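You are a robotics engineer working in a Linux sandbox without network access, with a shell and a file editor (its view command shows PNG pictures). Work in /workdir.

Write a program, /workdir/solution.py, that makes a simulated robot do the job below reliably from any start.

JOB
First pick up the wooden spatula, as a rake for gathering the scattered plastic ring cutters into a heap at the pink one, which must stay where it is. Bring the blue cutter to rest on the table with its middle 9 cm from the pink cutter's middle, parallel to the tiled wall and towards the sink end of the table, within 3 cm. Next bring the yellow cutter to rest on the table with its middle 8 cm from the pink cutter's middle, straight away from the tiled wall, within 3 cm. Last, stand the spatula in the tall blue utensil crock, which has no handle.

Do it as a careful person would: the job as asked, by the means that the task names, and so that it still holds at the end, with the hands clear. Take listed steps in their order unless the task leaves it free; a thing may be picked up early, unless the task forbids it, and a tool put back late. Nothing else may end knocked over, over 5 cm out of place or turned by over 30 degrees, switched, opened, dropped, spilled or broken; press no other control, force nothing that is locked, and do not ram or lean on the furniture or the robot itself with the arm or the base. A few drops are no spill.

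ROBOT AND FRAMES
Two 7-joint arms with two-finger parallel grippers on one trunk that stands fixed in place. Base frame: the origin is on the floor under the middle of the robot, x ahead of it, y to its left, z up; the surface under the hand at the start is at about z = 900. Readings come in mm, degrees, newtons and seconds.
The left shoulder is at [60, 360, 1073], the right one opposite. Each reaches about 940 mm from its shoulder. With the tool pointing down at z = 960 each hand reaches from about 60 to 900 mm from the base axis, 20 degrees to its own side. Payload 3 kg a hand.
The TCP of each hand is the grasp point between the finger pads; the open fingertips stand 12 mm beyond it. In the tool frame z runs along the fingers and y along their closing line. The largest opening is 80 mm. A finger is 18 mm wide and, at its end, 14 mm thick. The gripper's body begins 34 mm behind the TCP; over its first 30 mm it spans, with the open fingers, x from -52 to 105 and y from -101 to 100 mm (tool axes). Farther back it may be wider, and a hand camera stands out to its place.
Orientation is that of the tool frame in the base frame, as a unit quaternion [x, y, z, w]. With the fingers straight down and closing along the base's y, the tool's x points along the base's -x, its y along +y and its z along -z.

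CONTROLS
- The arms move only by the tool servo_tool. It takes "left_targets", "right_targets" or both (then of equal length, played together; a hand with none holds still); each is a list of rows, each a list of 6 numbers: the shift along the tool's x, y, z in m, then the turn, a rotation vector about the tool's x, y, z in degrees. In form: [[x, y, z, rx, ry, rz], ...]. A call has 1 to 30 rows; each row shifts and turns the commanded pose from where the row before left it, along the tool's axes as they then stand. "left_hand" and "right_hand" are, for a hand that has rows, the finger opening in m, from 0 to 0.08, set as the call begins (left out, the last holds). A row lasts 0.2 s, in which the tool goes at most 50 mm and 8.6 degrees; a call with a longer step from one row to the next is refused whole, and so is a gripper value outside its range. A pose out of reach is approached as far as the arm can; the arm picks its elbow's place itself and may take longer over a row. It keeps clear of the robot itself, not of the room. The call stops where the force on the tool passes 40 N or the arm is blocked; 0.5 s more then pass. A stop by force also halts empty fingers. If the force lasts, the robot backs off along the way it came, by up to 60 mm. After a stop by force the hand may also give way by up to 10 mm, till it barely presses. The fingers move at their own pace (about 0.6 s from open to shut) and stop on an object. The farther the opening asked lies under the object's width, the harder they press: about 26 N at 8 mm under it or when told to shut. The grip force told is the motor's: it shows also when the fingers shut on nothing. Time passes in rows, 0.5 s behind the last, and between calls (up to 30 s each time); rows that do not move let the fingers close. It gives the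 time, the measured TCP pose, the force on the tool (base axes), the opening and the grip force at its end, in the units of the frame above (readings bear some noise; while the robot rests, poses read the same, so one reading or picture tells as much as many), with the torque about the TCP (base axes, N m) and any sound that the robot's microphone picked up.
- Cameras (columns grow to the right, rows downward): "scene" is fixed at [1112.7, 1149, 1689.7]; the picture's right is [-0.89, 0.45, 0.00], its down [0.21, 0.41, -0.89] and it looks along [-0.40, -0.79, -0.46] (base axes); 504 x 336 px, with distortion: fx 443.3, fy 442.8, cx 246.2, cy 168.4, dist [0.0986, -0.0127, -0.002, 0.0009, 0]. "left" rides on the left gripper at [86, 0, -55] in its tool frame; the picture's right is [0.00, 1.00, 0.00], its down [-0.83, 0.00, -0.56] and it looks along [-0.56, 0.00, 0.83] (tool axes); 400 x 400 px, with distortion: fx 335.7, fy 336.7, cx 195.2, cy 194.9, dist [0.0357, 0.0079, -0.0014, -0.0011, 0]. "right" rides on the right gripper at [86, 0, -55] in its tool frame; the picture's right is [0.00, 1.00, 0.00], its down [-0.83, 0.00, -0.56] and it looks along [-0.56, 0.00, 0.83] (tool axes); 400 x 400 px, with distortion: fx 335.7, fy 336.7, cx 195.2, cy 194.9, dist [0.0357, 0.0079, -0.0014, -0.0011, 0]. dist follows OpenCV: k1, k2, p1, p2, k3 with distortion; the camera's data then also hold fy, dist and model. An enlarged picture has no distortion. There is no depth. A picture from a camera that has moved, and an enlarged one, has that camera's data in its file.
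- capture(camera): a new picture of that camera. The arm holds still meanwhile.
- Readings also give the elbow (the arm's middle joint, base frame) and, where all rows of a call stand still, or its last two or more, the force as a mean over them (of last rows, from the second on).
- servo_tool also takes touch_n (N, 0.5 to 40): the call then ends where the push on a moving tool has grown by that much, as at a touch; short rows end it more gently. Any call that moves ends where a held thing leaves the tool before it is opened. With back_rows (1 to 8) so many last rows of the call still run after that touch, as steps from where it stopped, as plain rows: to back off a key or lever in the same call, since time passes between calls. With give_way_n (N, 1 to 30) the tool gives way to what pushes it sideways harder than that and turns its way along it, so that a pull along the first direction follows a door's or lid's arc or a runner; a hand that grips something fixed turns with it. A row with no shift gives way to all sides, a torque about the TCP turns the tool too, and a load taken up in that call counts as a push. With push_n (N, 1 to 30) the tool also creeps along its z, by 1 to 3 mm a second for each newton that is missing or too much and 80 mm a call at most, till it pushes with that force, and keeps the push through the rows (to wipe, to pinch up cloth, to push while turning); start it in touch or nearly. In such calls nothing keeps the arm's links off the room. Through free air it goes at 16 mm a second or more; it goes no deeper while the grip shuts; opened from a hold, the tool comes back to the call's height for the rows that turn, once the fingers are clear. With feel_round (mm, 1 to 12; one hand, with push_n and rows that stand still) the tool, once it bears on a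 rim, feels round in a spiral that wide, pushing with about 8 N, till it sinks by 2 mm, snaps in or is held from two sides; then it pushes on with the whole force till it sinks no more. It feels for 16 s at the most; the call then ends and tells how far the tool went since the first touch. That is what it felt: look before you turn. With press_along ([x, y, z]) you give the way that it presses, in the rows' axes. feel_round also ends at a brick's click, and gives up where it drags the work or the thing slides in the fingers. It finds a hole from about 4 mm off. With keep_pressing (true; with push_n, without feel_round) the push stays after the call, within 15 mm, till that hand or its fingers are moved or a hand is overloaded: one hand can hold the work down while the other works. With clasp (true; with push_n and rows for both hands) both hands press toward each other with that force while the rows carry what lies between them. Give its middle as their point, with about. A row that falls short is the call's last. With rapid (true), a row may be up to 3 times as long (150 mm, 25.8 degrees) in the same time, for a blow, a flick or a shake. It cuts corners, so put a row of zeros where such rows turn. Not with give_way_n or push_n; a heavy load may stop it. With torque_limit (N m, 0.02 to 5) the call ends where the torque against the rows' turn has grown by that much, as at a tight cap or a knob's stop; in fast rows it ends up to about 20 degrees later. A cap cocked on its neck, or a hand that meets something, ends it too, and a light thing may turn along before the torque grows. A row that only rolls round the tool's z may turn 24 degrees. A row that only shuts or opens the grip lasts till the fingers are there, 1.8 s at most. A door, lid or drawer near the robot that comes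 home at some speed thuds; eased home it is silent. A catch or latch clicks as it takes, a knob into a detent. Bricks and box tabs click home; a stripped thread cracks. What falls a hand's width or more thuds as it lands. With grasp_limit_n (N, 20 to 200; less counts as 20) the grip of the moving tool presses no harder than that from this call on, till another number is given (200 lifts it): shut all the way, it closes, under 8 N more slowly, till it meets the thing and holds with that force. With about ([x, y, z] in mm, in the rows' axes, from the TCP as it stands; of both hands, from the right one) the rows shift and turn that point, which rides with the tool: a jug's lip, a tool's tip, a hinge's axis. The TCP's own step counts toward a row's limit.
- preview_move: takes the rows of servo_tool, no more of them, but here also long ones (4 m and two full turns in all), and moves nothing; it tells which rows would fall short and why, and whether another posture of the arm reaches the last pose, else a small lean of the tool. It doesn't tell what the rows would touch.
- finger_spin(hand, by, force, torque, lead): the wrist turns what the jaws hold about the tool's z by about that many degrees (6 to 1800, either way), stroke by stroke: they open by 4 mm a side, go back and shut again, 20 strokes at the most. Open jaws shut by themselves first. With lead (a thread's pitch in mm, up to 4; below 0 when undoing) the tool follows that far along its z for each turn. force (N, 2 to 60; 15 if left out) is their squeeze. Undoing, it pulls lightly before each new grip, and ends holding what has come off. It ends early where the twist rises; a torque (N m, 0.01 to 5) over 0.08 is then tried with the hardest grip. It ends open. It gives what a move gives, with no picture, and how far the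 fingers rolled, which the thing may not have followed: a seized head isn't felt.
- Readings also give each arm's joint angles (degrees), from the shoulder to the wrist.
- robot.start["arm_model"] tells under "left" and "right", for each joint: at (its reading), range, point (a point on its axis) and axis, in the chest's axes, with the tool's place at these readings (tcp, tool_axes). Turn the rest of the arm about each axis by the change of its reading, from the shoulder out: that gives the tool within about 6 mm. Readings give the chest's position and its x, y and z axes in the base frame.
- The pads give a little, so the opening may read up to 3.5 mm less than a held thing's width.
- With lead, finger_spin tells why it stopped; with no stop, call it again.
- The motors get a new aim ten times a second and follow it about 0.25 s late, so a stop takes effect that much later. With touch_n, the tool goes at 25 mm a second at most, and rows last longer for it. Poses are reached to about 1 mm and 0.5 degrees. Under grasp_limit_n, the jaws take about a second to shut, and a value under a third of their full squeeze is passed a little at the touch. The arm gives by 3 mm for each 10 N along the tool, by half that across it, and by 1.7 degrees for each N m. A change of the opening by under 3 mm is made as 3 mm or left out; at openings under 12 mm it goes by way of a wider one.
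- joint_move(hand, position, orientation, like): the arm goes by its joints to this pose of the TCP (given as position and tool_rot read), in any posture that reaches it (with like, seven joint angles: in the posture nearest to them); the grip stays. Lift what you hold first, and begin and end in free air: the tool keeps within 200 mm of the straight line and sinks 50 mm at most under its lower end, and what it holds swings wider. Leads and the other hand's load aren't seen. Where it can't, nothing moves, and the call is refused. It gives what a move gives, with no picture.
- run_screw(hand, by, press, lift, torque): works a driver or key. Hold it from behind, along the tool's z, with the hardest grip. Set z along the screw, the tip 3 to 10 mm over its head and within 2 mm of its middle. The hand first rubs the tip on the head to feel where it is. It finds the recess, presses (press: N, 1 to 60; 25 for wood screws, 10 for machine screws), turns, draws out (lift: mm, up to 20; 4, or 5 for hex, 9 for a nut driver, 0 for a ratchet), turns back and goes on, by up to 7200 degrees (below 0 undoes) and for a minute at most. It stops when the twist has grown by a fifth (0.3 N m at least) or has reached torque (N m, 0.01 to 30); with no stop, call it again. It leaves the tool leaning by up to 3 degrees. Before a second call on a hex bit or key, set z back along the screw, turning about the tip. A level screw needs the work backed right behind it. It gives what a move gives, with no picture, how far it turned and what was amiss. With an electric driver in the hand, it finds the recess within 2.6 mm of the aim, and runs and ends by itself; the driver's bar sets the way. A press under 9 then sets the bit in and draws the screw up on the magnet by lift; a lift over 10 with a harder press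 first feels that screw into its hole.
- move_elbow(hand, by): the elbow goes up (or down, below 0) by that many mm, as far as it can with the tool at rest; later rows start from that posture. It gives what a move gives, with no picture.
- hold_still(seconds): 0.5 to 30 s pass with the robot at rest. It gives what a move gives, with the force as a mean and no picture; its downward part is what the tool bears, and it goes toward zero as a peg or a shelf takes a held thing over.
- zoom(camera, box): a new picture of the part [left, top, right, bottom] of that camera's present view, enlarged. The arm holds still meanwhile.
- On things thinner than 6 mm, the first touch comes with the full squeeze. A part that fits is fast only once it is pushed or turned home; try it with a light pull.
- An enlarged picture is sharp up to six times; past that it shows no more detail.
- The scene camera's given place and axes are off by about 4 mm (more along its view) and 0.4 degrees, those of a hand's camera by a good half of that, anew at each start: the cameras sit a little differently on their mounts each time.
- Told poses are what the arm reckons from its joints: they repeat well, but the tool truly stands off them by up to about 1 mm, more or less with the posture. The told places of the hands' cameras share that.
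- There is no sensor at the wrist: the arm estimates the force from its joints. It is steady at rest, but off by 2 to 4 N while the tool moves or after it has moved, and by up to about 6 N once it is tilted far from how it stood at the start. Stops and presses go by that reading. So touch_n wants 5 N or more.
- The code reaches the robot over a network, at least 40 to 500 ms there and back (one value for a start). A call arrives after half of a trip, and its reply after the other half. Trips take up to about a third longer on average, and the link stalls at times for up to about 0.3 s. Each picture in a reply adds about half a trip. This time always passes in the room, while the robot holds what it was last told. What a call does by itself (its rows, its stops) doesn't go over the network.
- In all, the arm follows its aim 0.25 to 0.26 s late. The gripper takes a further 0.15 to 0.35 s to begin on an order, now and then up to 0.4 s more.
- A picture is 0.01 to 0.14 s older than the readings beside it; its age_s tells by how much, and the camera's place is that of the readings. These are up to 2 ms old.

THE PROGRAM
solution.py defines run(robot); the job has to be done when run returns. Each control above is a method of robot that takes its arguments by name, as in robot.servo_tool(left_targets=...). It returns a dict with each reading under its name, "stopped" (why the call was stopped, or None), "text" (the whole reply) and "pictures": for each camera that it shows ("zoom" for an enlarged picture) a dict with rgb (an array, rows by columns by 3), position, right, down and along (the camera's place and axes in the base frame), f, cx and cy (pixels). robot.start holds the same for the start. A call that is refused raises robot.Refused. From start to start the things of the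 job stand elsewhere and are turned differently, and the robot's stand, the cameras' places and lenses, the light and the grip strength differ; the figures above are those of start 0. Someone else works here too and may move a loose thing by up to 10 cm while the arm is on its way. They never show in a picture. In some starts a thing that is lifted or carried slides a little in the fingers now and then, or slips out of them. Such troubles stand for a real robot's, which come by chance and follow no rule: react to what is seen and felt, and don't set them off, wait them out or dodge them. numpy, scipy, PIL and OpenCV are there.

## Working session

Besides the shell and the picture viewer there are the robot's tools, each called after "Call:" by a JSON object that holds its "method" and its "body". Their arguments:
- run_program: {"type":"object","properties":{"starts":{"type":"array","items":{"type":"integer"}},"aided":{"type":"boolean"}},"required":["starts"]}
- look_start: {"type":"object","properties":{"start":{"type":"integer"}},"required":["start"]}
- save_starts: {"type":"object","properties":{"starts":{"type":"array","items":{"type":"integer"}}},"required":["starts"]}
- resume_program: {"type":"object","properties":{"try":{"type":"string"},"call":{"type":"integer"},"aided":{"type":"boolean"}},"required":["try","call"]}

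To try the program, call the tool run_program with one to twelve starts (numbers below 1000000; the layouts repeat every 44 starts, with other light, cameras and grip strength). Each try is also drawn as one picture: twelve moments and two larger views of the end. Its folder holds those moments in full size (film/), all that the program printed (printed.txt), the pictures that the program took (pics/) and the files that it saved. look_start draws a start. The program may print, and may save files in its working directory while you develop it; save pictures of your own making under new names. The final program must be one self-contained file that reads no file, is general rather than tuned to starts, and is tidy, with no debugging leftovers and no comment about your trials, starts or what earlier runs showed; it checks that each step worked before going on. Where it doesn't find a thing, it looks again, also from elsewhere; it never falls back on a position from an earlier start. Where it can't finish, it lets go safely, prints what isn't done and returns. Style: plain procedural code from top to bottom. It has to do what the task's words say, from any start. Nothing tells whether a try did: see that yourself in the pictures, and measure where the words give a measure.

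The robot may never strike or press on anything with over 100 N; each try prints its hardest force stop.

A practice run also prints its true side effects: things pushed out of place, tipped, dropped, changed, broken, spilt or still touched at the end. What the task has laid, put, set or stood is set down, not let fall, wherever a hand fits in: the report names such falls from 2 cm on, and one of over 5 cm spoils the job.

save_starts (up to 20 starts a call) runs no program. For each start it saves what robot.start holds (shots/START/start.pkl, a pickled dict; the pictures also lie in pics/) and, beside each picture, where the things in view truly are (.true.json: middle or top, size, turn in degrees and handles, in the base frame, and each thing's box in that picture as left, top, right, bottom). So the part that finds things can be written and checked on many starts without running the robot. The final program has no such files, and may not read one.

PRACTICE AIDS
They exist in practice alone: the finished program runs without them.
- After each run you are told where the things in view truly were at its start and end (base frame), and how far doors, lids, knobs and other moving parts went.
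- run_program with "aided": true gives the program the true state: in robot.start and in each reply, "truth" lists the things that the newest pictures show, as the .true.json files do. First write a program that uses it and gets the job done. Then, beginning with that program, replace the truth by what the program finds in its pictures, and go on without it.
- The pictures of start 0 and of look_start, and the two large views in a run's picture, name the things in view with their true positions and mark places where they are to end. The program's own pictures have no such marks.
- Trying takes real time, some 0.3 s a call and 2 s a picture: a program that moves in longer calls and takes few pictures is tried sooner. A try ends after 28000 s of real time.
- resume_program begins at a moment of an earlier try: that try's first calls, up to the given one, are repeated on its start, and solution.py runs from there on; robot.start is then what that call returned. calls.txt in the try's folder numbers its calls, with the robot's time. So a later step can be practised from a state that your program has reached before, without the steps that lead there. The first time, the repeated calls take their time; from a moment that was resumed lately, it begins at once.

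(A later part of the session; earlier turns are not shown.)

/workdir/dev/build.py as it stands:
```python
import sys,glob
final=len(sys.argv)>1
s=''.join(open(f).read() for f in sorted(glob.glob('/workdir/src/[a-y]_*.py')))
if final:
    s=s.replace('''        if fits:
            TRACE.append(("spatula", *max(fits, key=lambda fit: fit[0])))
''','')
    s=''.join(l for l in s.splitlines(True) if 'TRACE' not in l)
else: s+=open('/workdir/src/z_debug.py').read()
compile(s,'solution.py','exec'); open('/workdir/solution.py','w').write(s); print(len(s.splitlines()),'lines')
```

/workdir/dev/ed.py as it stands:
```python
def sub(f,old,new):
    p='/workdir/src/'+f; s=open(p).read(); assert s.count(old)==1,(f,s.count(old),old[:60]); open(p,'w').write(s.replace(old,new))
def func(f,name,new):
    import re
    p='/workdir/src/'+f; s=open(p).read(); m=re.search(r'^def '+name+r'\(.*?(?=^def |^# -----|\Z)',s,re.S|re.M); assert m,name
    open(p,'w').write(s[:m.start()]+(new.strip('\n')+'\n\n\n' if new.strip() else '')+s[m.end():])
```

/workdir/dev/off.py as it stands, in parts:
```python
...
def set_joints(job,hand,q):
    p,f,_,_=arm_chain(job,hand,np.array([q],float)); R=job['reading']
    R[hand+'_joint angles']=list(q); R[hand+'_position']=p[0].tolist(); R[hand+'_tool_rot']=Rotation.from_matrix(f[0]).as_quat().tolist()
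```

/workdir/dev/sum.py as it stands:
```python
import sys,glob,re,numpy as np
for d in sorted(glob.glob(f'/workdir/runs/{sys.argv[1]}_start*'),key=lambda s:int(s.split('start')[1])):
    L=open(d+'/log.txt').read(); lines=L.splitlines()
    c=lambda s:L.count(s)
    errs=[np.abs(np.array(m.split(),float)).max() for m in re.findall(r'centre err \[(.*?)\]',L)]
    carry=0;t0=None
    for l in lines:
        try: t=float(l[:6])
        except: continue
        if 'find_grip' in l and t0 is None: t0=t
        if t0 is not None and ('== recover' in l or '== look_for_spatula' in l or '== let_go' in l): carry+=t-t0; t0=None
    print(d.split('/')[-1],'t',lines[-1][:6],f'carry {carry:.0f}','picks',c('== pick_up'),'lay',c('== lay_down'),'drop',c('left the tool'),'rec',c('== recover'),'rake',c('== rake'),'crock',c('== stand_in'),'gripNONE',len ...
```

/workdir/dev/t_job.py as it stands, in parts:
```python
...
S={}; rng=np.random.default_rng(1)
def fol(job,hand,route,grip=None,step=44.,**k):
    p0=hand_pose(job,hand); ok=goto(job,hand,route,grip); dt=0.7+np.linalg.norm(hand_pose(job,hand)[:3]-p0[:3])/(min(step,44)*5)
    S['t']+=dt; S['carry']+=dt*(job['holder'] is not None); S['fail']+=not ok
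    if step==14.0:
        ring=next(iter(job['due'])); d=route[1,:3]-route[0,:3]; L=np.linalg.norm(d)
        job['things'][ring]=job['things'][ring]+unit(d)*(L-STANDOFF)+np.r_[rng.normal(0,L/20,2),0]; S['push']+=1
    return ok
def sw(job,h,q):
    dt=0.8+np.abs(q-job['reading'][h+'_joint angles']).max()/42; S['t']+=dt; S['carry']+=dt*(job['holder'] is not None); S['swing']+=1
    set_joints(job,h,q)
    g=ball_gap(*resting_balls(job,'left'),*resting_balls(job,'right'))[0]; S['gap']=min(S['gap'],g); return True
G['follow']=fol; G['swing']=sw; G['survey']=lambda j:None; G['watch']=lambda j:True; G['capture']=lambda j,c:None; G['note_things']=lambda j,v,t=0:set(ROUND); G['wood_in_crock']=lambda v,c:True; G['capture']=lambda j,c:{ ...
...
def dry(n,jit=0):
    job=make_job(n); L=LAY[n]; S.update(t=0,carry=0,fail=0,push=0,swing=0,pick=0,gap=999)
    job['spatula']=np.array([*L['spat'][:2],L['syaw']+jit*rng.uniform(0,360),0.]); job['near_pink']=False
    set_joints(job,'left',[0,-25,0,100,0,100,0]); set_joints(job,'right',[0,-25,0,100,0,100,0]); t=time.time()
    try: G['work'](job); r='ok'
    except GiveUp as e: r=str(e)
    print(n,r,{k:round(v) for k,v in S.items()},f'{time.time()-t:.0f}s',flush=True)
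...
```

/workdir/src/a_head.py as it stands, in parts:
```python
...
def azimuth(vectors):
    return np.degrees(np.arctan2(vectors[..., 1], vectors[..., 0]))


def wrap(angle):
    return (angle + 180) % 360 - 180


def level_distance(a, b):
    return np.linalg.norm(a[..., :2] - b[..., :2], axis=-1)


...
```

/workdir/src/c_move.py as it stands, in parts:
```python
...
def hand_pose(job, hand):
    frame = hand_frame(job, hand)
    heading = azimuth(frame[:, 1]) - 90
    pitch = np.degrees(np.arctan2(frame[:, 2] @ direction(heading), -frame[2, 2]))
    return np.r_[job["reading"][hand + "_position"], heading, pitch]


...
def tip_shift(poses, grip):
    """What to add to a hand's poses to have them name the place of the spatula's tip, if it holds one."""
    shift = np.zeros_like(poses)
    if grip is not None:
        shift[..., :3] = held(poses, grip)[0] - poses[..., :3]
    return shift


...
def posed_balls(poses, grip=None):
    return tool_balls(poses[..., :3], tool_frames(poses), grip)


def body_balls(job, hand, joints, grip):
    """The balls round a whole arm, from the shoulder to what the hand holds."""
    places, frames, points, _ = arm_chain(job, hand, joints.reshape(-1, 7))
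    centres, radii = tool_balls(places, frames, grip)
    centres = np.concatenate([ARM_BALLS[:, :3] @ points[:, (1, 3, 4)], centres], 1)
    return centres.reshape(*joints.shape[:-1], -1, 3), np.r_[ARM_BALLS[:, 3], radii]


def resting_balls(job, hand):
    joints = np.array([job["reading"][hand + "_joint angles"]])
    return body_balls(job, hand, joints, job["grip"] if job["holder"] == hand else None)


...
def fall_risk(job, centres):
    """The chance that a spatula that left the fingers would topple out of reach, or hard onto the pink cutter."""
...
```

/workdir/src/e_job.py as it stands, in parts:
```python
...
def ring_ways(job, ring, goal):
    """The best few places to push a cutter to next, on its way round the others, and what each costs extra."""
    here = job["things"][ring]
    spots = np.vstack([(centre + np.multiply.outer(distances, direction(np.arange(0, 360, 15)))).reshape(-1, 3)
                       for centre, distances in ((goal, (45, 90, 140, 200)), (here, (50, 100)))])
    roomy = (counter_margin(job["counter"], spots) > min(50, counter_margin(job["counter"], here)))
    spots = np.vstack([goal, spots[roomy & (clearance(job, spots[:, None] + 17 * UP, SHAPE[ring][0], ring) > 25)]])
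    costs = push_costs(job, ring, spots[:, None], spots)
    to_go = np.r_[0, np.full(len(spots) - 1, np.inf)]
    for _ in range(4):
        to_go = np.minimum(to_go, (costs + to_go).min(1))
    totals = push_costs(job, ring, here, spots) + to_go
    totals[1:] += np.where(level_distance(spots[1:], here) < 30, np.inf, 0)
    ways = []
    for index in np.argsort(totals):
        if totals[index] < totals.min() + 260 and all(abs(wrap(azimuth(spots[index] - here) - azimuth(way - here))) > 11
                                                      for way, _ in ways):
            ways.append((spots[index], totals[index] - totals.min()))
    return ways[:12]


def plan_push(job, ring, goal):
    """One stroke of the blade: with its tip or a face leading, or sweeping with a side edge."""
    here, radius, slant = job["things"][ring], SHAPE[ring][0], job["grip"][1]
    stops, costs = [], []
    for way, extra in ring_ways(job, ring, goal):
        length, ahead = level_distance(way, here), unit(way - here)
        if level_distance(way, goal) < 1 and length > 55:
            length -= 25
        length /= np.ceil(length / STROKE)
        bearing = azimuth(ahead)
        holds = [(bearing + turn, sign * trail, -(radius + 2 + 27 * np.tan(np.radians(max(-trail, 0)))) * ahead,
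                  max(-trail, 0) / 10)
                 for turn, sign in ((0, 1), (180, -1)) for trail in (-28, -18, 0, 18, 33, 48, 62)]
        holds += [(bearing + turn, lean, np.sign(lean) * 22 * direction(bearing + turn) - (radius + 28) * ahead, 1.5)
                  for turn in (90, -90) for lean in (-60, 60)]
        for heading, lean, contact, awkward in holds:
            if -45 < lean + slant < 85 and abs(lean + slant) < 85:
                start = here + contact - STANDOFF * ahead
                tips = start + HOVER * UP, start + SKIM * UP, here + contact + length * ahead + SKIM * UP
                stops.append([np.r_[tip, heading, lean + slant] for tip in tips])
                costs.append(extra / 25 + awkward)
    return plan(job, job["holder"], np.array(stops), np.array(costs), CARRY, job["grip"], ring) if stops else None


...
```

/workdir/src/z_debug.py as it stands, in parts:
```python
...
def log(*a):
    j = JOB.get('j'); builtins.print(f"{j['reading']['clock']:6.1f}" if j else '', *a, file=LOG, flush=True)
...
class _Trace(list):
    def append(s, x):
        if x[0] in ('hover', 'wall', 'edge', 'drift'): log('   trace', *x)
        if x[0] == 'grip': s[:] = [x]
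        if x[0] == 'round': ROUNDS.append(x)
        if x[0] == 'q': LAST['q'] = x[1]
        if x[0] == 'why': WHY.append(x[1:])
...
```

```bash
cd /workdir; cat > dev/t_job2.py <<'EOF'
import sys; sys.path.insert(0,'/workdir/dev')
from t_job import *
pp=G['plan_push']; last=[None]
def plan_push(job,ring,goal):
    m=pp(job,ring,goal); h=job['things'][ring]
    if m is None: print(ring,h[:2],'NONE')
    elif m['swing'] is not None or last[0] is None or level_distance(last[0],h)>1:
        s,e=m['route'][-2:]; c,_=posed_balls(m['route'][-2:]-tip_shift(m['route'][-2:],job['grip']),job['grip'])
        print(job['holder'][0],ring[0],h[:2],'togo',(goal-h)[:2],'dir',round(azimuth(e-s)),'head',round(wrap(e[3])),'lean',round(e[4]-job['grip'][1]),'risk',round(fall_risk(job,c).mean(),2),'cost',round(m['cost']),'near' if m['swing'] is None else '')
        last[0]=h if m['swing'] is None else None
    return m
G['plan_push']=plan_push; G['MOST_STEPS']=int(sys.argv[2])
dry(int(sys.argv[1]))
EOF
python3 dev/t_job2.py 16 30 | tail -24;  python3 dev/t_job2.py 13 26 | tail -20
```

```text
l b [585. -47.] togo [ 73. -34.] dir -25 head -115 lean -60 risk 0.0 cost 4 near
l b [638. -69.] togo [ 21. -12.] dir -30 head -120 lean -60 risk 0.0 cost 3 near
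l y [ 571. -225.] togo [ 94. 267.] dir -150 head 120 lean -60 risk 0.01 cost 17 
l y [ 571. -225.] togo [ 94. 267.] dir -150 head 120 lean -60 risk 0.01 cost 12 near
l y [ 530. -253.] togo [135. 294.] dir 30 head 120 lean -60 risk 0.24 cost 23 
l y [ 530. -253.] togo [135. 294.] dir 30 head 120 lean -60 risk 0.24 cost 22 near
l y [ 572. -229.] togo [ 92. 271.] dir 30 head 120 lean -60 risk 0.07 cost 15 near
l y [ 618. -204.] togo [ 47. 246.] dir -135 head 135 lean -60 risk 0.01 cost 13 
l y [ 618. -204.] togo [ 47. 246.] dir -135 head 135 lean -60 risk 0.01 cost 10 near
l y [ 581. -242.] togo [ 83. 284.] dir 30 head 120 lean -60 risk 0.08 cost 17 
l y [ 581. -242.] togo [ 83. 284.] dir 30 head 120 lean -60 risk 0.08 cost 15 near
l y [ 624. -217.] togo [ 41. 259.] dir -135 head 135 lean -60 risk 0.01 cost 12 
l y [ 624. -217.] togo [ 41. 259.] dir -135 head 135 lean -60 risk 0.01 cost 9 near
l y [ 587. -248.] togo [ 77. 290.] dir 30 head 120 lean -60 risk 0.08 cost 17 
l y [ 587. -248.] togo [ 77. 290.] dir 30 head 120 lean -60 risk 0.08 cost 16 near
l y [ 634. -232.] togo [ 31. 274.] dir -135 head 135 lean -60 risk 0.01 cost 11 
l y [ 634. -232.] togo [ 31. 274.] dir -135 head 135 lean -60 risk 0.01 cost 9 near
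l y [ 592. -268.] togo [ 72. 310.] dir 30 head 120 lean -60 risk 0.12 cost 19 
l y [ 592. -268.] togo [ 72. 310.] dir 30 head 120 lean -60 risk 0.12 cost 17 near
l y [ 634. -242.] togo [ 31. 284.] dir -135 head 135 lean -60 risk 0.01 cost 12 
l y [ 634. -242.] togo [ 31. 284.] dir -135 head 135 lean -60 risk 0.01 cost 9 near
l y [ 600. -271.] togo [ 65. 312.] dir 30 head 120 lean -60 risk 0.11 cost 19 
l y [ 600. -271.] togo [ 65. 312.] dir 30 head 120 lean -60 risk 0.11 cost 17 near
16 too many steps were needed {'t': 121, 'carry': 111, 'fail': 0, 'push': 16, 'swing': 19, 'pick': 1, 'gap': 57} 13s
l y [ 562. -294.] togo [-54. 192.] dir -105 head -105 lean 18 risk 0.1 cost 16 
l y [ 562. -294.] togo [-54. 192.] dir -105 head -105 lean 18 risk 0.1 cost 13 near
l y [ 550. -342.] togo [-42. 240.] dir 75 head -105 lean 18 risk 0.12 cost 15 
l y [ 550. -342.] togo [-42. 240.] dir 75 head -105 lean 18 risk 0.12 cost 13 near
l y [ 565. -296.] togo [-57. 194.] dir -105 head -105 lean 18 risk 0.1 cost 16 
l y [ 565. -296.] togo [-57. 194.] dir -105 head -105 lean 18 risk 0.1 cost 13 near
l y [ 551. -346.] togo [-43. 244.] dir 75 head -105 lean 18 risk 0.12 cost 15 
l y [ 551. -346.] togo [-43. 244.] dir 75 head -105 lean 18 risk 0.12 cost 13 near
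l y [ 566. -298.] togo [-58. 196.] dir -105 head -105 lean 18 risk 0.1 cost 16 
l y [ 566. -298.] togo [-58. 196.] dir -105 head -105 lean 18 risk 0.1 cost 13 near
l y [ 552. -349.] togo [-44. 247.] dir 75 head -105 lean 18 risk 0.12 cost 15 
l y [ 552. -349.] togo [-44. 247.] dir 75 head -105 lean 18 risk 0.12 cost 13 near
l y [ 564. -300.] togo [-56. 198.] dir -90 head -90 lean 18 risk 0.11 cost 19 
l y [ 564. -300.] togo [-56. 198.] dir -90 head -90 lean 18 risk 0.11 cost 15 near
l y [ 563. -346.] togo [-55. 244.] dir 90 head -90 lean 18 risk 0.12 cost 16 
l y [ 563. -346.] togo [-55. 244.] dir 90 head -90 lean 18 risk 0.12 cost 13 near
l y [ 567. -305.] togo [-59. 203.] dir -90 head -90 lean 18 risk 0.11 cost 16 
l y [ 567. -305.] togo [-59. 203.] dir -90 head -90 lean 18 risk 0.11 cost 13 near
l y [ 560. -356.] togo [-52. 254.] dir 90 head -90 lean 18 risk 0.14 cost 17 
13 too many steps were needed {'t': 122, 'carry': 110, 'fail': 0, 'push': 13, 'swing': 21, 'pick': 1, 'gap': 66} 14s
```

```bash
cd /workdir; cat > /tmp/e4.py <<'EOF'
import sys; sys.path.insert(0,'/workdir/dev')
from ed import *
sub('e_job.py','''    totals[1:] += np.where(level_distance(spots[1:], here) < 30, np.inf, 0)
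''','''    totals[1:] += np.where(level_distance(spots[1:], here) < 30, np.inf, 0)
    if not job["bias"].any():
        totals[to_go > totals.min() - 15] = np.inf
''')
sub('e_job.py','costs.append(extra / 25 + awkward)','costs.append(extra / 18 + awkward)')
EOF
python3 /tmp/e4.py; python3 dev/t_job2.py 16 40 | grep -v near | tail -24;  python3 dev/t_job2.py 13 40 | grep -v near | tail -20; python3 dev/t_job2.py 4 60 | grep -v near| tail -20
```

```text
l b [507.  73.] togo [ 151. -154.] dir -75 head 15 lean -60 risk 0.02 cost 12 
l b [523.  26.] togo [ 136. -106.] dir -38 head -128 lean -60 risk 0.05 cost 10 
l y [ 571. -225.] togo [ 94. 267.] dir 180 head 0 lean -18 risk 0.18 cost 25 
l y [ 522. -225.] togo [143. 267.] dir 74 head -106 lean 0 risk 0.34 cost 34 
l y [581. -33.] togo [84. 75.] dir 42 head -138 lean 0 risk 0.04 cost 6 
16 ok {'t': 102, 'carry': 86, 'fail': 0, 'push': 10, 'swing': 16, 'pick': 1, 'gap': 83} 8s
l b [382. -99.] togo [ 120. -125.] dir -46 head 44 lean -60 risk 0.1 cost 9 
l y [ 537. -346.] togo [-29. 244.] dir 66 head -114 lean 18 risk 0.11 cost 25 
l y [ 562. -294.] togo [-54. 192.] dir 38 head 128 lean -60 risk 0.16 cost 28 
l y [ 664. -204.] togo [-156.  102.] dir 102 head -78 lean 18 risk 0.04 cost 11 
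l y [624. -24.] togo [-116.  -78.] dir -146 head 34 lean -33 risk 0.0 cost 7 
13 ok {'t': 102, 'carry': 85, 'fail': 0, 'push': 11, 'swing': 14, 'pick': 1, 'gap': 66} 8s
l b [542.  -6.] togo [ 48. -78.] dir -58 head -148 lean -60 risk 0.03 cost 8 
l y [ 566. -305.] togo [ 31. 343.] dir 108 head -72 lean 0 risk 0.4 cost 34 
l y [477. -32.] togo [120.  70.] dir 30 head -60 lean -60 risk 0.01 cost 11 
l y [575.  23.] togo [22. 15.] dir 35 head -145 lean -62 risk 0.0 cost 4 
4 ok {'t': 92, 'carry': 72, 'fail': 0, 'push': 8, 'swing': 14, 'pick': 1, 'gap': 46} 8s
```

```bash
cd /workdir; python3 - <<'EOF'
s=open('/workdir/dev/t_job.py').read()
s=s.replace("    p0=hand_pose(job,hand); ok=goto","    r0=risk(job,hand); p0=hand_pose(job,hand); ok=goto")
s=s.replace("    if step==14.0:","    note(job,(r0+risk(job,hand))/2*dt)\n    if step==14.0:")
s=s.replace("    set_joints(job,h,q)\n","    if job['holder']==h: note(job,dt*fall_risk(job,body_balls(job,h,np.linspace(job['reading'][h+'_joint angles'],q,9),job['grip'])[0]).mean())\n    set_joints(job,h,q)\n")
s=s.replace("def fol(","def risk(job,h): return fall_risk(job,resting_balls(job,h)[0])[0] if job['holder']==h else 0\ndef note(job,x): S['rC' if job['due']=={'crock'} else 'rR']+=10*x\ndef fol(")
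s=s.replace("S.update(t=0,","S.update(rR=0,rC=0,t=0,")
s=s.replace("    pass\n","    G['RAKE_RANGE']=float(os.environ.get('FIRST',865))\n")
open('/workdir/dev/t_job.py','w').write(s)
EOF
(FIRST=680 OMP_NUM_THREADS=1 python3 dev/t_job.py $(seq 0 19) > /tmp/a.txt 2>&1 &) ; OMP_NUM_THREADS=1 python3 dev/t_job.py $(seq 0 19) > /tmp/b.txt 2>&1; sleep 45; paste <(tr -d "'{}:," < /tmp/a.txt | sed 's/fail 0 //') <(tr -d "'{}:," < /tmp/b.txt| sed 's/fail 0 //')
```

```text
0 ok rR 27 rC 28 t 94 carry 65 push 9 swing 15 pick 2 gap 50 7s	0 ok rR 23 rC 20 t 75 carry 59 push 7 swing 12 pick 1 gap 73 6s
1 ok rR 40 rC 16 t 126 carry 94 push 8 swing 21 pick 2 gap 54 9s	1 ok rR 25 rC 21 t 78 carry 61 push 8 swing 12 pick 1 gap 108 6s
2 ok rR 49 rC 22 t 102 carry 72 push 9 swing 17 pick 2 gap 49 8s	2 ok rR 24 rC 27 t 70 carry 54 push 7 swing 10 pick 1 gap 108 6s
3 ok rR 10 rC 31 t 98 carry 69 push 9 swing 14 pick 2 gap 82 8s	3 ok rR 10 rC 28 t 81 carry 64 push 9 swing 12 pick 1 gap 48 6s
4 ok rR 19 rC 17 t 93 carry 62 push 8 swing 15 pick 2 gap 52 8s	4 ok rR 62 rC 18 t 82 carry 62 push 7 swing 12 pick 1 gap 46 7s
5 ok rR 5 rC 13 t 88 carry 72 push 7 swing 14 pick 1 gap 94 8s	5 ok rR 7 rC 13 t 82 carry 67 push 7 swing 12 pick 1 gap 94 7s
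6 ok rR 82 rC 7 t 81 carry 66 push 8 swing 13 pick 1 gap 53 7s	6 ok rR 83 rC 7 t 83 carry 69 push 8 swing 13 pick 1 gap 56 9s
7 ok rR 10 rC 4 t 85 carry 69 push 7 swing 13 pick 1 gap 67 8s	7 ok rR 10 rC 5 t 86 carry 70 push 7 swing 13 pick 1 gap 67 7s
8 ok rR 35 rC 10 t 100 carry 81 push 11 swing 15 pick 1 gap 74 9s	8 ok rR 74 rC 12 t 110 carry 91 push 11 swing 15 pick 1 gap 37 9s
9 ok rR 26 rC 24 t 98 carry 70 push 8 swing 12 pick 2 gap 55 9s	9 ok rR 23 rC 15 t 77 carry 61 push 8 swing 11 pick 1 gap 65 7s
10 ok rR 14 rC 14 t 88 carry 72 push 8 swing 13 pick 1 gap 40 8s	10 ok rR 23 rC 14 t 83 carry 67 push 8 swing 11 pick 1 gap 40 7s
11 ok rR 11 rC 11 t 98 carry 67 push 8 swing 16 pick 2 gap 79 9s	11 ok rR 9 rC 11 t 90 carry 73 push 10 swing 13 pick 1 gap 54 9s
12 ok rR 57 rC 12 t 135 carry 109 push 14 swing 22 pick 2 gap 63 11s	12 ok rR 12 rC 13 t 74 carry 57 push 9 swing 10 pick 1 gap 66 6s
13 ok rR 45 rC 11 t 145 carry 114 push 14 swing 24 pick 2 gap 56 11s	13 ok rR 77 rC 12 t 197 carry 124 push 11 swing 26 pick 6 gap 62 17s
14 ok rR 19 rC 18 t 90 carry 60 push 7 swing 15 pick 2 gap 53 8s	14 ok rR 35 rC 30 t 95 carry 78 push 11 swing 16 pick 1 gap 50 9s
15 ok rR 19 rC 51 t 115 carry 99 push 10 swing 17 pick 1 gap 83 11s	15 ok rR 21 rC 51 t 94 carry 78 push 12 swing 13 pick 1 gap 64 10s
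16 ok rR 24 rC 18 t 102 carry 69 push 8 swing 15 pick 2 gap 43 9s	16 ok rR 83 rC 18 t 102 carry 87 push 11 swing 15 pick 1 gap 56 10s
17 ok rR 91 rC 6 t 82 carry 65 push 8 swing 12 pick 1 gap 45 6s	17 ok rR 52 rC 3 t 109 carry 78 push 7 swing 18 pick 2 gap 47 10s
18 ok rR 94 rC 13 t 126 carry 96 push 8 swing 19 pick 2 gap 54 13s	18 ok rR 91 rC 13 t 125 carry 98 push 10 swing 19 pick 2 gap 43 13s
19 ok rR 13 rC 16 t 93 carry 64 push 8 swing 15 pick 2 gap 45 6s	19 ok rR 19 rC 17 t 70 carry 54 push 7 swing 12 pick 1 gap 47 6s
```

```bash
cd /workdir; python3 dev/t_job2.py 6 60 | tail -20;  python3 dev/t_job2.py 18 60 | grep -v near | tail -20; python3 dev/build.py
```

```text
r b [415. -93.] togo [ 99. -62.] dir -32 head -32 lean -28 risk 0.05 cost 9 
r b [415. -93.] togo [ 99. -62.] dir -32 head -32 lean -28 risk 0.05 cost 5 near
r b [ 497. -140.] togo [ 17. -15.] dir -42 head -42 lean -28 risk 0.04 cost 6 near
r y [ 564. -378.] togo [-44. 346.] dir 131 head -49 lean 0 risk 0.59 cost 36 
r y [ 564. -378.] togo [-44. 346.] dir 131 head -49 lean 0 risk 0.59 cost 31 near
r y [ 495. -300.] togo [ 26. 267.] dir 116 head 116 lean -28 risk 0.12 cost 27 
r y [ 495. -300.] togo [ 26. 267.] dir 116 head 116 lean -28 risk 0.12 cost 10 near
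r y [ 451. -199.] togo [ 70. 166.] dir 105 head 105 lean -28 risk 0.06 cost 8 near
r y [ 426. -102.] togo [94. 69.] dir 36 head 36 lean -28 risk 0.05 cost 11 
r y [ 426. -102.] togo [94. 69.] dir 36 head 36 lean -28 risk 0.05 cost 6 near
r y [503. -51.] togo [17. 19.] dir 48 head 48 lean -28 risk 0.04 cost 6 near
6 ok {'rR': 93, 'rC': 7, 't': 83, 'carry': 68, 'fail': 0, 'push': 7, 'swing': 12, 'pick': 1, 'gap': 71} 7s
r b [506. -63.] togo [  45. -145.] dir -103 head -13 lean -60 risk 0.05 cost 13 
r b [ 487. -190.] togo [ 64. -18.] dir -16 head 74 lean -60 risk 0.0 cost 7 
yellow [ 593. -378.] NONE
r y [ 593. -378.] togo [-36. 292.] dir 134 head -46 lean 0 risk 0.62 cost 37 
r y [ 470. -251.] togo [ 87. 165.] dir 90 head 90 lean -28 risk 0.04 cost 17 
r y [ 469. -154.] togo [88. 68.] dir 38 head 128 lean -60 risk 0.06 cost 9 
18 ok {'rR': 92, 'rC': 13, 't': 116, 'carry': 88, 'fail': 0, 'push': 9, 'swing': 19, 'pick': 2, 'gap': 49} 12s
1461 lines
```

Call:
{"method": "run_program", "body": {"starts": [13,18,19,7,4,8], "aided": true}}

```text
start 13: the program ran to its end; ended at 280 s after 148 calls; force stops 0; side effects: none; picture: runs/019_start13/film.png
truly, at the start (base frame, mm): wooden spatula middle [579.0, 36.0, 906.0], turned -133.0 degrees; round dough cutter middle [382.0, -99.0, 917.0], turned 111.0 degrees; table right end top [834.0, -283.0, 900.0], turned -135.0 degrees; small dough cutter middle [537.0, -346.0, 917.0], turned 113.0 degrees; utensil crock middle [803.0, 290.0, 980.0], turned -118.0 degrees; large dough cutter middle [566.0, -160.0, 917.0], turned -135.0 degrees; mug middle [796.0, -350.0, 947.0], turned 165.0 degrees; sponge middle [704.0, -449.0, 916.0]; kettle lid middle [919.0, -517.0, 1115.0], turned to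 -0.0 degrees (shut 0.0, open 82.0); kettle switch middle [830.0, -451.0, 938.0], turned to 0.0 degrees (shut 0.0, open 14.0)
truly, at the end (base frame, mm): wooden spatula middle [782.0, 250.0, 1048.0], turned 60.0 degrees; round dough cutter middle [502.0, -222.0, 917.0], turned 109.0 degrees; table right end top [834.0, -283.0, 900.0], turned -135.0 degrees; small dough cutter middle [511.0, -100.0, 917.0], turned 124.0 degrees; table front strip top [986.0, 499.0, 900.0], turned -135.0 degrees; utensil crock middle [803.0, 290.0, 980.0], turned -118.0 degrees
truly, parts that move: kettle lid turns from 0 (shut) to 82 (open) degrees: -0 at the start, -0 to -0 on the way, -0 at the end; kettle switch turns from 0 (shut) to 14 (open) degrees: 0 at the start, 0 to 0 on the way, 0 at the end
Done: the pink cutter is 3 mm from its place.
Done: the blue cutter is 3 mm from its place.
Done: the yellow cutter is 3 mm from its place.
Done: the spatula stands in the crock.
clock 279.5

start 18: the program ran to its end; ended at 288 s after 175 calls; force stops 0; side effects: none; picture: runs/019_start18/film.png
truly, at the start (base frame, mm): wooden spatula middle [552.0, 141.0, 906.0], turned -135.0 degrees; round dough cutter middle [506.0, -63.0, 917.0], turned -55.0 degrees; table right end top [834.0, -283.0, 900.0], turned -135.0 degrees; small dough cutter middle [593.0, -378.0, 917.0], turned 36.0 degrees; table front strip top [986.0, 499.0, 900.0], turned -135.0 degrees; utensil crock middle [696.0, 82.0, 980.0], turned 176.0 degrees; large dough cutter middle [615.0, -144.0, 917.0], turned -135.0 degrees; sponge middle [704.0, -449.0, 916.0]
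truly, at the end (base frame, mm): wooden spatula middle [696.0, 42.0, 1044.0], turned 92.0 degrees; round dough cutter middle [548.0, -203.0, 917.0], turned -57.0 degrees; table right end top [834.0, -283.0, 900.0], turned -135.0 degrees; small dough cutter middle [554.0, -86.0, 917.0], turned 46.0 degrees; utensil crock middle [696.0, 83.0, 980.0], turned 175.0 degrees
truly, parts that move: kettle switch turns from 0 (shut) to 14 (open) degrees: 0 at the start, 0 to 0 on the way, 0 at the end; kettle lid turns from 0 (shut) to 82 (open) degrees: -0 at the start, -0 to -0 on the way, -0 at the end; pan cupboard door turns from 0 (shut) to 108 (open) degrees: 0 at the start, 0 to 0 on the way, 0 at the end
Done: the pink cutter is 2 mm from its place.
Done: the blue cutter is 5 mm from its place.
Done: the yellow cutter is 5 mm from its place.
Done: the spatula stands in the crock.
clock 287.7

start 19: the program ran to its end; ended at 427 s after 288 calls; force stops 0; side effects: none; picture: runs/019_start19/film.png
truly, at the start (base frame, mm): wooden spatula middle [747.0, 206.0, 906.0], turned 23.0 degrees; round dough cutter middle [585.0, 16.0, 917.0], turned 145.0 degrees; table right end top [834.0, -283.0, 900.0], turned -135.0 degrees; small dough cutter middle [599.0, -244.0, 917.0], turned -155.0 degrees; table front strip top [986.0, 499.0, 900.0], turned -135.0 degrees; utensil crock middle [951.0, 398.0, 980.0], turned 18.0 degrees
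truly, at the end (base frame, mm): wooden spatula middle [925.0, 369.0, 1041.0], turned 46.0 degrees; round dough cutter middle [655.0, -98.0, 917.0], turned 141.0 degrees; table right end top [834.0, -283.0, 900.0], turned -135.0 degrees; small dough cutter middle [660.0, 25.0, 917.0], turned -144.0 degrees; utensil crock middle [951.0, 398.0, 980.0], turned 18.0 degrees
truly, parts that move: kettle lid turns from 0 (shut) to 82 (open) degrees: -0 at the start, -0 to -0 on the way, -0 at the end; pan cupboard door turns from 0 (shut) to 108 (open) degrees: 0 at the start, 0 to 0 on the way, 0 at the end; kettle switch turns from 0 (shut) to 14 (open) degrees: 0 at the start, 0 to 0 on the way, 0 at the end
Done: the pink cutter is 1 mm from its place.
Done: the blue cutter is 6 mm from its place.
Done: the yellow cutter is 8 mm from its place.
Done: the spatula stands in the crock.
clock 427.4

start 7: the program ran to its end; ended at 267 s after 157 calls; force stops 0; side effects: none; picture: runs/019_start7/film.png
truly, at the start (base frame, mm): wooden spatula middle [423.0, -17.0, 906.0], turned 79.0 degrees; round dough cutter middle [395.0, -241.0, 917.0], turned 158.0 degrees; table right end top [790.0, -310.0, 900.0], turned -90.0 degrees; small dough cutter middle [522.0, -392.0, 917.0], turned -112.0 degrees; utensil crock middle [292.0, 399.0, 980.0], turned 49.0 degrees; large dough cutter middle [531.0, -190.0, 917.0], turned -90.0 degrees
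truly, at the end (base frame, mm): wooden spatula middle [321.0, 368.0, 1046.0], turned 136.0 degrees; round dough cutter middle [527.0, -271.0, 917.0], turned 161.0 degrees; table right end top [790.0, -310.0, 900.0], turned -90.0 degrees; small dough cutter middle [448.0, -200.0, 917.0], turned -98.0 degrees; utensil crock middle [292.0, 399.0, 980.0], turned 49.0 degrees
truly, parts that move: kettle switch turns from 0 (shut) to 14 (open) degrees: 0 at the start, 0 to 0 on the way, 0 at the end
Done: the pink cutter is 4 mm from its place.
Done: the blue cutter is 12 mm from its place.
Done: the yellow cutter is 10 mm from its place.
Done: the spatula stands in the crock.
clock 266.6

start 4: the program ran to its end; ended at 227 s after 124 calls; force stops 0; side effects: none; picture: runs/019_start4/film.png
truly, at the start (base frame, mm): wooden spatula middle [746.0, 105.0, 906.0], turned -24.0 degrees; round dough cutter middle [542.0, -6.0, 917.0], turned -160.0 degrees; table right end top [834.0, -283.0, 900.0], turned -135.0 degrees; small dough cutter middle [566.0, -305.0, 917.0], turned -114.0 degrees; table front strip top [986.0, 499.0, 900.0], turned -135.0 degrees; utensil crock middle [969.0, 391.0, 980.0], turned 38.0 degrees
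truly, at the end (base frame, mm): wooden spatula middle [931.0, 411.0, 1047.0], turned -28.0 degrees; round dough cutter middle [600.0, -82.0, 917.0], turned -162.0 degrees; table right end top [834.0, -283.0, 900.0], turned -135.0 degrees; small dough cutter middle [608.0, 40.0, 917.0], turned -105.0 degrees; utensil crock middle [969.0, 391.0, 980.0], turned 38.0 degrees
truly, parts that move: kettle switch turns from 0 (shut) to 14 (open) degrees: 0 at the start, 0 to 0 on the way, 0 at the end; kettle lid turns from 0 (shut) to 82 (open) degrees: -0 at the start, -0 to -0 on the way, -0 at the end
Done: the pink cutter is 0 mm from its place.
Done: the blue cutter is 5 mm from its place.
Done: the yellow cutter is 5 mm from its place.
Done: the spatula stands in the crock.
clock 226.7

start 8: the program ran to its end; ended at 217 s after 135 calls; force stops 0; side effects: none; picture: runs/019_start8/film.png
truly, at the start (base frame, mm): wooden spatula middle [712.0, 159.0, 906.0], turned -50.0 degrees; round dough cutter middle [488.0, -4.0, 917.0], turned 27.0 degrees; table right end top [834.0, -283.0, 900.0], turned -135.0 degrees; small dough cutter middle [670.0, -290.0, 917.0], turned 132.0 degrees; utensil crock middle [833.0, 294.0, 980.0], turned 22.0 degrees; large dough cutter middle [612.0, -62.0, 917.0], turned -135.0 degrees
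truly, at the end (base frame, mm): wooden spatula middle [809.0, 260.0, 1045.0], turned 58.0 degrees; round dough cutter middle [545.0, -121.0, 917.0], turned 35.0 degrees; table right end top [834.0, -283.0, 900.0], turned -135.0 degrees; small dough cutter middle [561.0, -3.0, 917.0], turned 138.0 degrees; table front strip top [986.0, 499.0, 900.0], turned -135.0 degrees; utensil crock middle [833.0, 294.0, 980.0], turned 22.0 degrees; wall cupboard light button middle [695.0, -624.0, 1436.0], slid to -0.0 (shut 0.0, open 2.0)
truly, parts that move: wall cupboard light button slides from 0 (shut) to 2 (open) mm: -0 at the start, -0 to -0 on the way, -0 at the end; kettle switch turns from 0 (shut) to 14 (open) degrees: 0 at the start, 0 to 0 on the way, 0 at the end; kettle lid turns from 0 (shut) to 82 (open) degrees: -0 at the start, -0 to -0 on the way, -0 at the end
Done: the pink cutter is 1 mm from its place.
Done: the blue cutter is 5 mm from its place.
Done: the yellow cutter is 7 mm from its place.
Done: the spatula stands in the crock.
clock 217.1
```

```bash
cd /workdir; sed -i "s/if '== recover' in l or/XX/; s/'== recover' in l or '== look_for_spatula' in l or/'== recover' in l or '== stands_in' in l or '== look_for_spatula' in l or/" dev/sum.py; python3 dev/sum.py 019; grep -h "FAIL" runs/019_start*/log.txt | grep -v touch | cut -c1-260; python3 - <<'EOF'
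import re,glob,numpy as np
np.set_printoptions(precision=0,suppress=True,linewidth=200)
D=np.array([np.array(m.split(),float) for f in glob.glob('/workdir/runs/019_*/log.txt') for m in re.findall(r'trace drift \[(.*?)\]',open(f).read())])
print(len(D),np.percentile(np.abs(D),[50,80,95,100],axis=0))
D=np.array([np.array(m.split(),float) for f in glob.glob('/workdir/runs/019_*/log.txt') for m in re.findall(r'swing .* ok .* dq \[(.*?)\]',open(f).read())])
print(len(D),np.percentile(np.abs(D),[50,80,95,100],axis=0))
EOF
python3 dev/tl.py 019_start19 50 | cut -c1-250 | grep -v "^[0-9]* rake.*G\[[^!]*$"
```

```text
019_start4 t  226.7 carry 132 picks 1 lay 0 drop 0 rec 0 rake 12 crock 2 gripNONE 0 planNONE 0 FAIL 0 err [2. 5.] 
019_start7 t  266.6 carry 152 picks 1 lay 0 drop 0 rec 0 rake 10 crock 2 gripNONE 2 planNONE 0 FAIL 0 err [4. 6.] 
019_start8 t  217.1 carry 133 picks 1 lay 0 drop 0 rec 0 rake 18 crock 2 gripNONE 0 planNONE 1 FAIL 0 err [ 3. 11.] 
019_start13 t  279.5 carry 191 picks 1 lay 0 drop 0 rec 0 rake 18 crock 2 gripNONE 0 planNONE 0 FAIL 1 err [2. 7.] 
019_start18 t  287.7 carry 189 picks 3 lay 1 drop 0 rec 0 rake 15 crock 2 gripNONE 5 planNONE 0 FAIL 1 err [2. 6.] 
019_start19 t  427.4 carry 219 picks 6 lay 1 drop 3 rec 3 rake 21 crock 2 gripNONE 2 planNONE 0 FAIL 6 err [ 4. 71.] 
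 131.2    follow 0.01s left FAIL to [ 541. -341. 1105. -115.   77.] at [ 578. -263. 1328. -115.   77.] q [ 29.  56.  32.  25.  46.  77. -73.] F [ 0. -1. -3.] w 11.2   
 101.7    swing 0.01s left FAIL to [ 418.  -77. 1282. -109.   -8.] at [ 418.  -77. 1282. -109.   -8.] q [ 25.  -7.  29.  99. -15.  75. -51.] F [-0. -0. -2.] w 80.0    dq [-36.  32.  29. -49.  -0.  25. -86.]
  85.1    follow 0.01s left FAIL to [ 618.   -8.  907. -144.  -10.] at [ 427.  -92. 1034. -145.   -9.] q [ 30.   9.  24. 114. -15.  60. -83.] F [-2.  4. -0.] w 0.0  stopped in row 3 (left hand): the held thing left the tool; the comman 
 131.5    swing 0.01s right FAIL to [ 467.  -95. 1351.   35.    5.] at [ 467.  -95. 1351.   35.    5.] q [ 22. -11.   6.  91.  10.  96.  -6.] F [-1.  0. -0.] w 80.0    dq [ 21.  -1.   6. -28. -22.  28.  85.]
 132.3    follow 0.00s right FAIL to [ 467.  -95. 1351.   35.    5.] at [ 467.  -95. 1351.   35.    5.] q [ 22. -11.   6.  91.  10.  96.  -6.] F [-1. -0. -0.] w 80.0   
 137.0    swing 0.00s right FAIL to [ 472. -102. 1344.   36.    6.] at [ 472. -102. 1344.   36.    6.] q [ 22. -12.   6.  93.  10.  95.  -7.] F [-0. -0. -0.] w 80.0    dq [ 17.  10.   6. -40.  -5.  36.  48.]
 137.8    follow 0.00s right FAIL to [ 472. -102. 1344.   36.    6.] at [ 473. -102. 1343.   36.    6.] q [ 22. -12.   6.  93.   9.  94.  -8.] F [-1. -0. -0.] w 80.0   
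 203.8    follow 0.01s left FAIL to [ 615.  -17.  907. -140.   28.] at [ 535.  -85. 1144. -140.   28.] q [  22.   22.   17.   82.   21.   84. -105.] F [0. 2. 1.] w 0.0  stopped in row 9 (left hand): the held thing left the tool; the comman thud
 257.2    follow 0.01s left FAIL to [ 630.   -3.  907. -141.   -2.] at [ 478. -128. 1029. -141.   -2.] q [ 36.  19.  15. 100.  -7.  61. -87.] F [-0.  1.  2.] w 0.0  stopped in row 6 (left hand): the held thing left the tool; the comman 
 260.3    follow 0.00s left FAIL to [ 478. -129. 1280. -141.   -2.] at [ 478. -129. 1139. -141.   -2.] q [ 36.  16.  16.  88.  -6.  77. -88.] F [-1.  1.  2.] w 80.0   
 276.9    swing 0.01s right FAIL to [ 475. -130. 1138.   38.    5.] at [ 475. -130. 1138.   38.    5.] q [ 56. -20. -24. 129.  -9.  64.  -2.] F [-1. -1. -0.] w 80.0    dq [ 42. -24. -24.  26. -21. -11. 102.]
230 [[14.  1. 14.  0.  5.  1.  3.]
 [30.  2. 26.  1. 12.  2.  7.]
 [54. 12. 46.  2. 33.  9. 27.]
 [85. 43. 80.  5. 82. 22. 54.]]
230 [[12.  1. 12.  0.  4.  1.  2.]
 [23.  2. 22.  1.  9.  2.  6.]
 [33.  3. 31.  1. 14.  5. 11.]
 [59.  5. 51.  1. 23.  9. 26.]]
~l[738 236 1140 -21 9] S[747., 205., 24., 0] 
51 pick_up [747 205 24 0] Pl5 Pr8 ~r[615 -84 1269 58 26] ~l[657 165 1023 -157 -40] L[658 166 957 -156 -40] L[658 166 912 -156 -40]touch L[658 165 916 -156 -40] L[659 166 991 -156 -40] G[236 51 -2] 
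84 rake blue at [608 -32] off 84 Pl2 L[618 -8 907 -144 -10]DROP 
85 recover L[427 -92 1280 -145 -10] 
89 look_for Pr4 
89 look_for blue Pr4 
89 look_for yellow Pr4 R[583 -296 1214 73 -8] 
93 look_for_spatula Pr7 ~r[476 -269 1158 87 21] S[467., -44., 36., 0] 
98 pick_up [467 -44 36 0] Pl2 Pr5 R[485 -272 1257 81 20] ~l[388 -101 1023 -144 -40] L[388 -101 957 -144 -40] L[388 -101 912 -144 -40]touch L[387 -102 916 -144 -40] L[388 -102 991 -144 -40] G[238 50 4] 
135 rake yellow at [598 -243] off 272 Pl12 Pr5 ~r[472 -102 1344 36 6]FAIL R[472 -102 1344 36 6]FAIL 
138 park right Pr2 ~r[480 -379 1350 -0 -0] L[621 -56 975 -51 31] ~l[581 -181 1190 -73 78] L[615 -299 952 -74 78] G[241 49 5] 
201 rake yellow at [600 -29] off 83 Pl2 L[615 -17 907 -140 28]DROP 
204 recover L[535 -85 1280 -140 28] 
208 look_for Pr5 Pr13 ~r[302 17 1185 -8 35] Pr12 ~r[543 -201 1166 43 25] 
219 look_for blue Pr2 
219 look_for yellow Pr2 
219 look_for_spatula Pr5 ~r[434 -198 1132 54 5] S[434., -162., 38., 0] 
222 pick_up [434 -162 38 0] Pl6 Pr8 ~r[477 -374 1343 86 11] ~l[357 -222 1023 -142 -30] L[358 -222 957 -142 -30] L[358 -222 912 -142 -30]touch L[357 -222 916 -142 -30] L[358 -222 991 -142 -30] G[240 60 9] 
255 rake yellow at [634 0] off 34 Pl1 L[630 -3 907 -141 -2]DROP 
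257 recover L[478 -129 1280 -141 -2]FAIL 
260 look_for Pr13 ~r[286 -315 1380 33 25] R[285 -315 1367 33 25] Pr17 ~r[601 -282 1252 64 17] 
269 look_for blue Pr2 
269 look_for yellow Pl4 ~l[637 -0 1107 -100 -13] 
272 look_for_spatula Pr6 ~r[460 -125 1132 30 6] S[556., -63., 39., -0] Pr10 ~r[475 -130 1138 38 5]FAIL R[475 -130 1138 38 5] S[558., -61., 39., 1] 
278 pick_up [558 -61 39 1] Pl2 Pr8 ~r[575 -275 1344 81 11] ~l[484 -123 1022 -141 -41] L[482 -122 957 -141 -41] L[482 -122 912 -141 -41] L[482 -122 916 -141 -41] L[482 -122 990 -141 -41] G![243 33 -0] Pr10 ~r[550 4 1224 -18 -1] G[234 32 -0] 
311 lay_down left Pl-0 Pr4 L[633 -2 975 -141 -30] ~l[503 -70 1037 -120 -41] L[636 159 880 -120 -41] L[636 159 850 -120 -41]touch L[503 -70 1035 -120 -41] 
323 look_for_spatula Pl5 ~l[518 96 1128 -56 2] S[511., -58., 61., 0] 
326 pick_up [511 -58 61 0] Pl2 Pr6 ~l[464 -143 1022 -119 -40] L[464 -143 957 -119 -40] L[464 -143 1122 -119 -40] 
334 look_for_spatula Pr9 S[512., -53., 60., 0] 
334 pick_up [512 -53 60 0] Pl0 Pr6 L[464 -137 957 -120 -40] L[464 -137 912 -120 -40] L[463 -138 916 -120 -40] L[462 -138 990 -120 -40] G[243 50 3] 
374 stand_in_crock Pl18 Pr38 ~r[609 -185 1305 60 47] L[634 -1 975 -139 31] ~l[817 243 1317 45 69] L[952 397 1090 -315 69] G[238 49 4] 
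389 stand_in_crock Pl9 L[952 397 1090 45 69] L[972 417 902 45 69]touch L[907 351 1140 45 69] L[841 285 1177 45 69] L[841 285 1287 45 69] 
408 stands_in_crock Pl6 ~l[827 322 1177 31 31] 
411 look_for Pr5 ~r[690 -93 1128 63 2] 
415 look_for blue Pr1 
415 look_for yellow Pl6 ~l[548 111 1148 -37 14] 
418 park left Pl3 ~l[483 478 1351 -0 -0] 
423 park right Pr3 ~r[381 -379 1352 0 -0]
```

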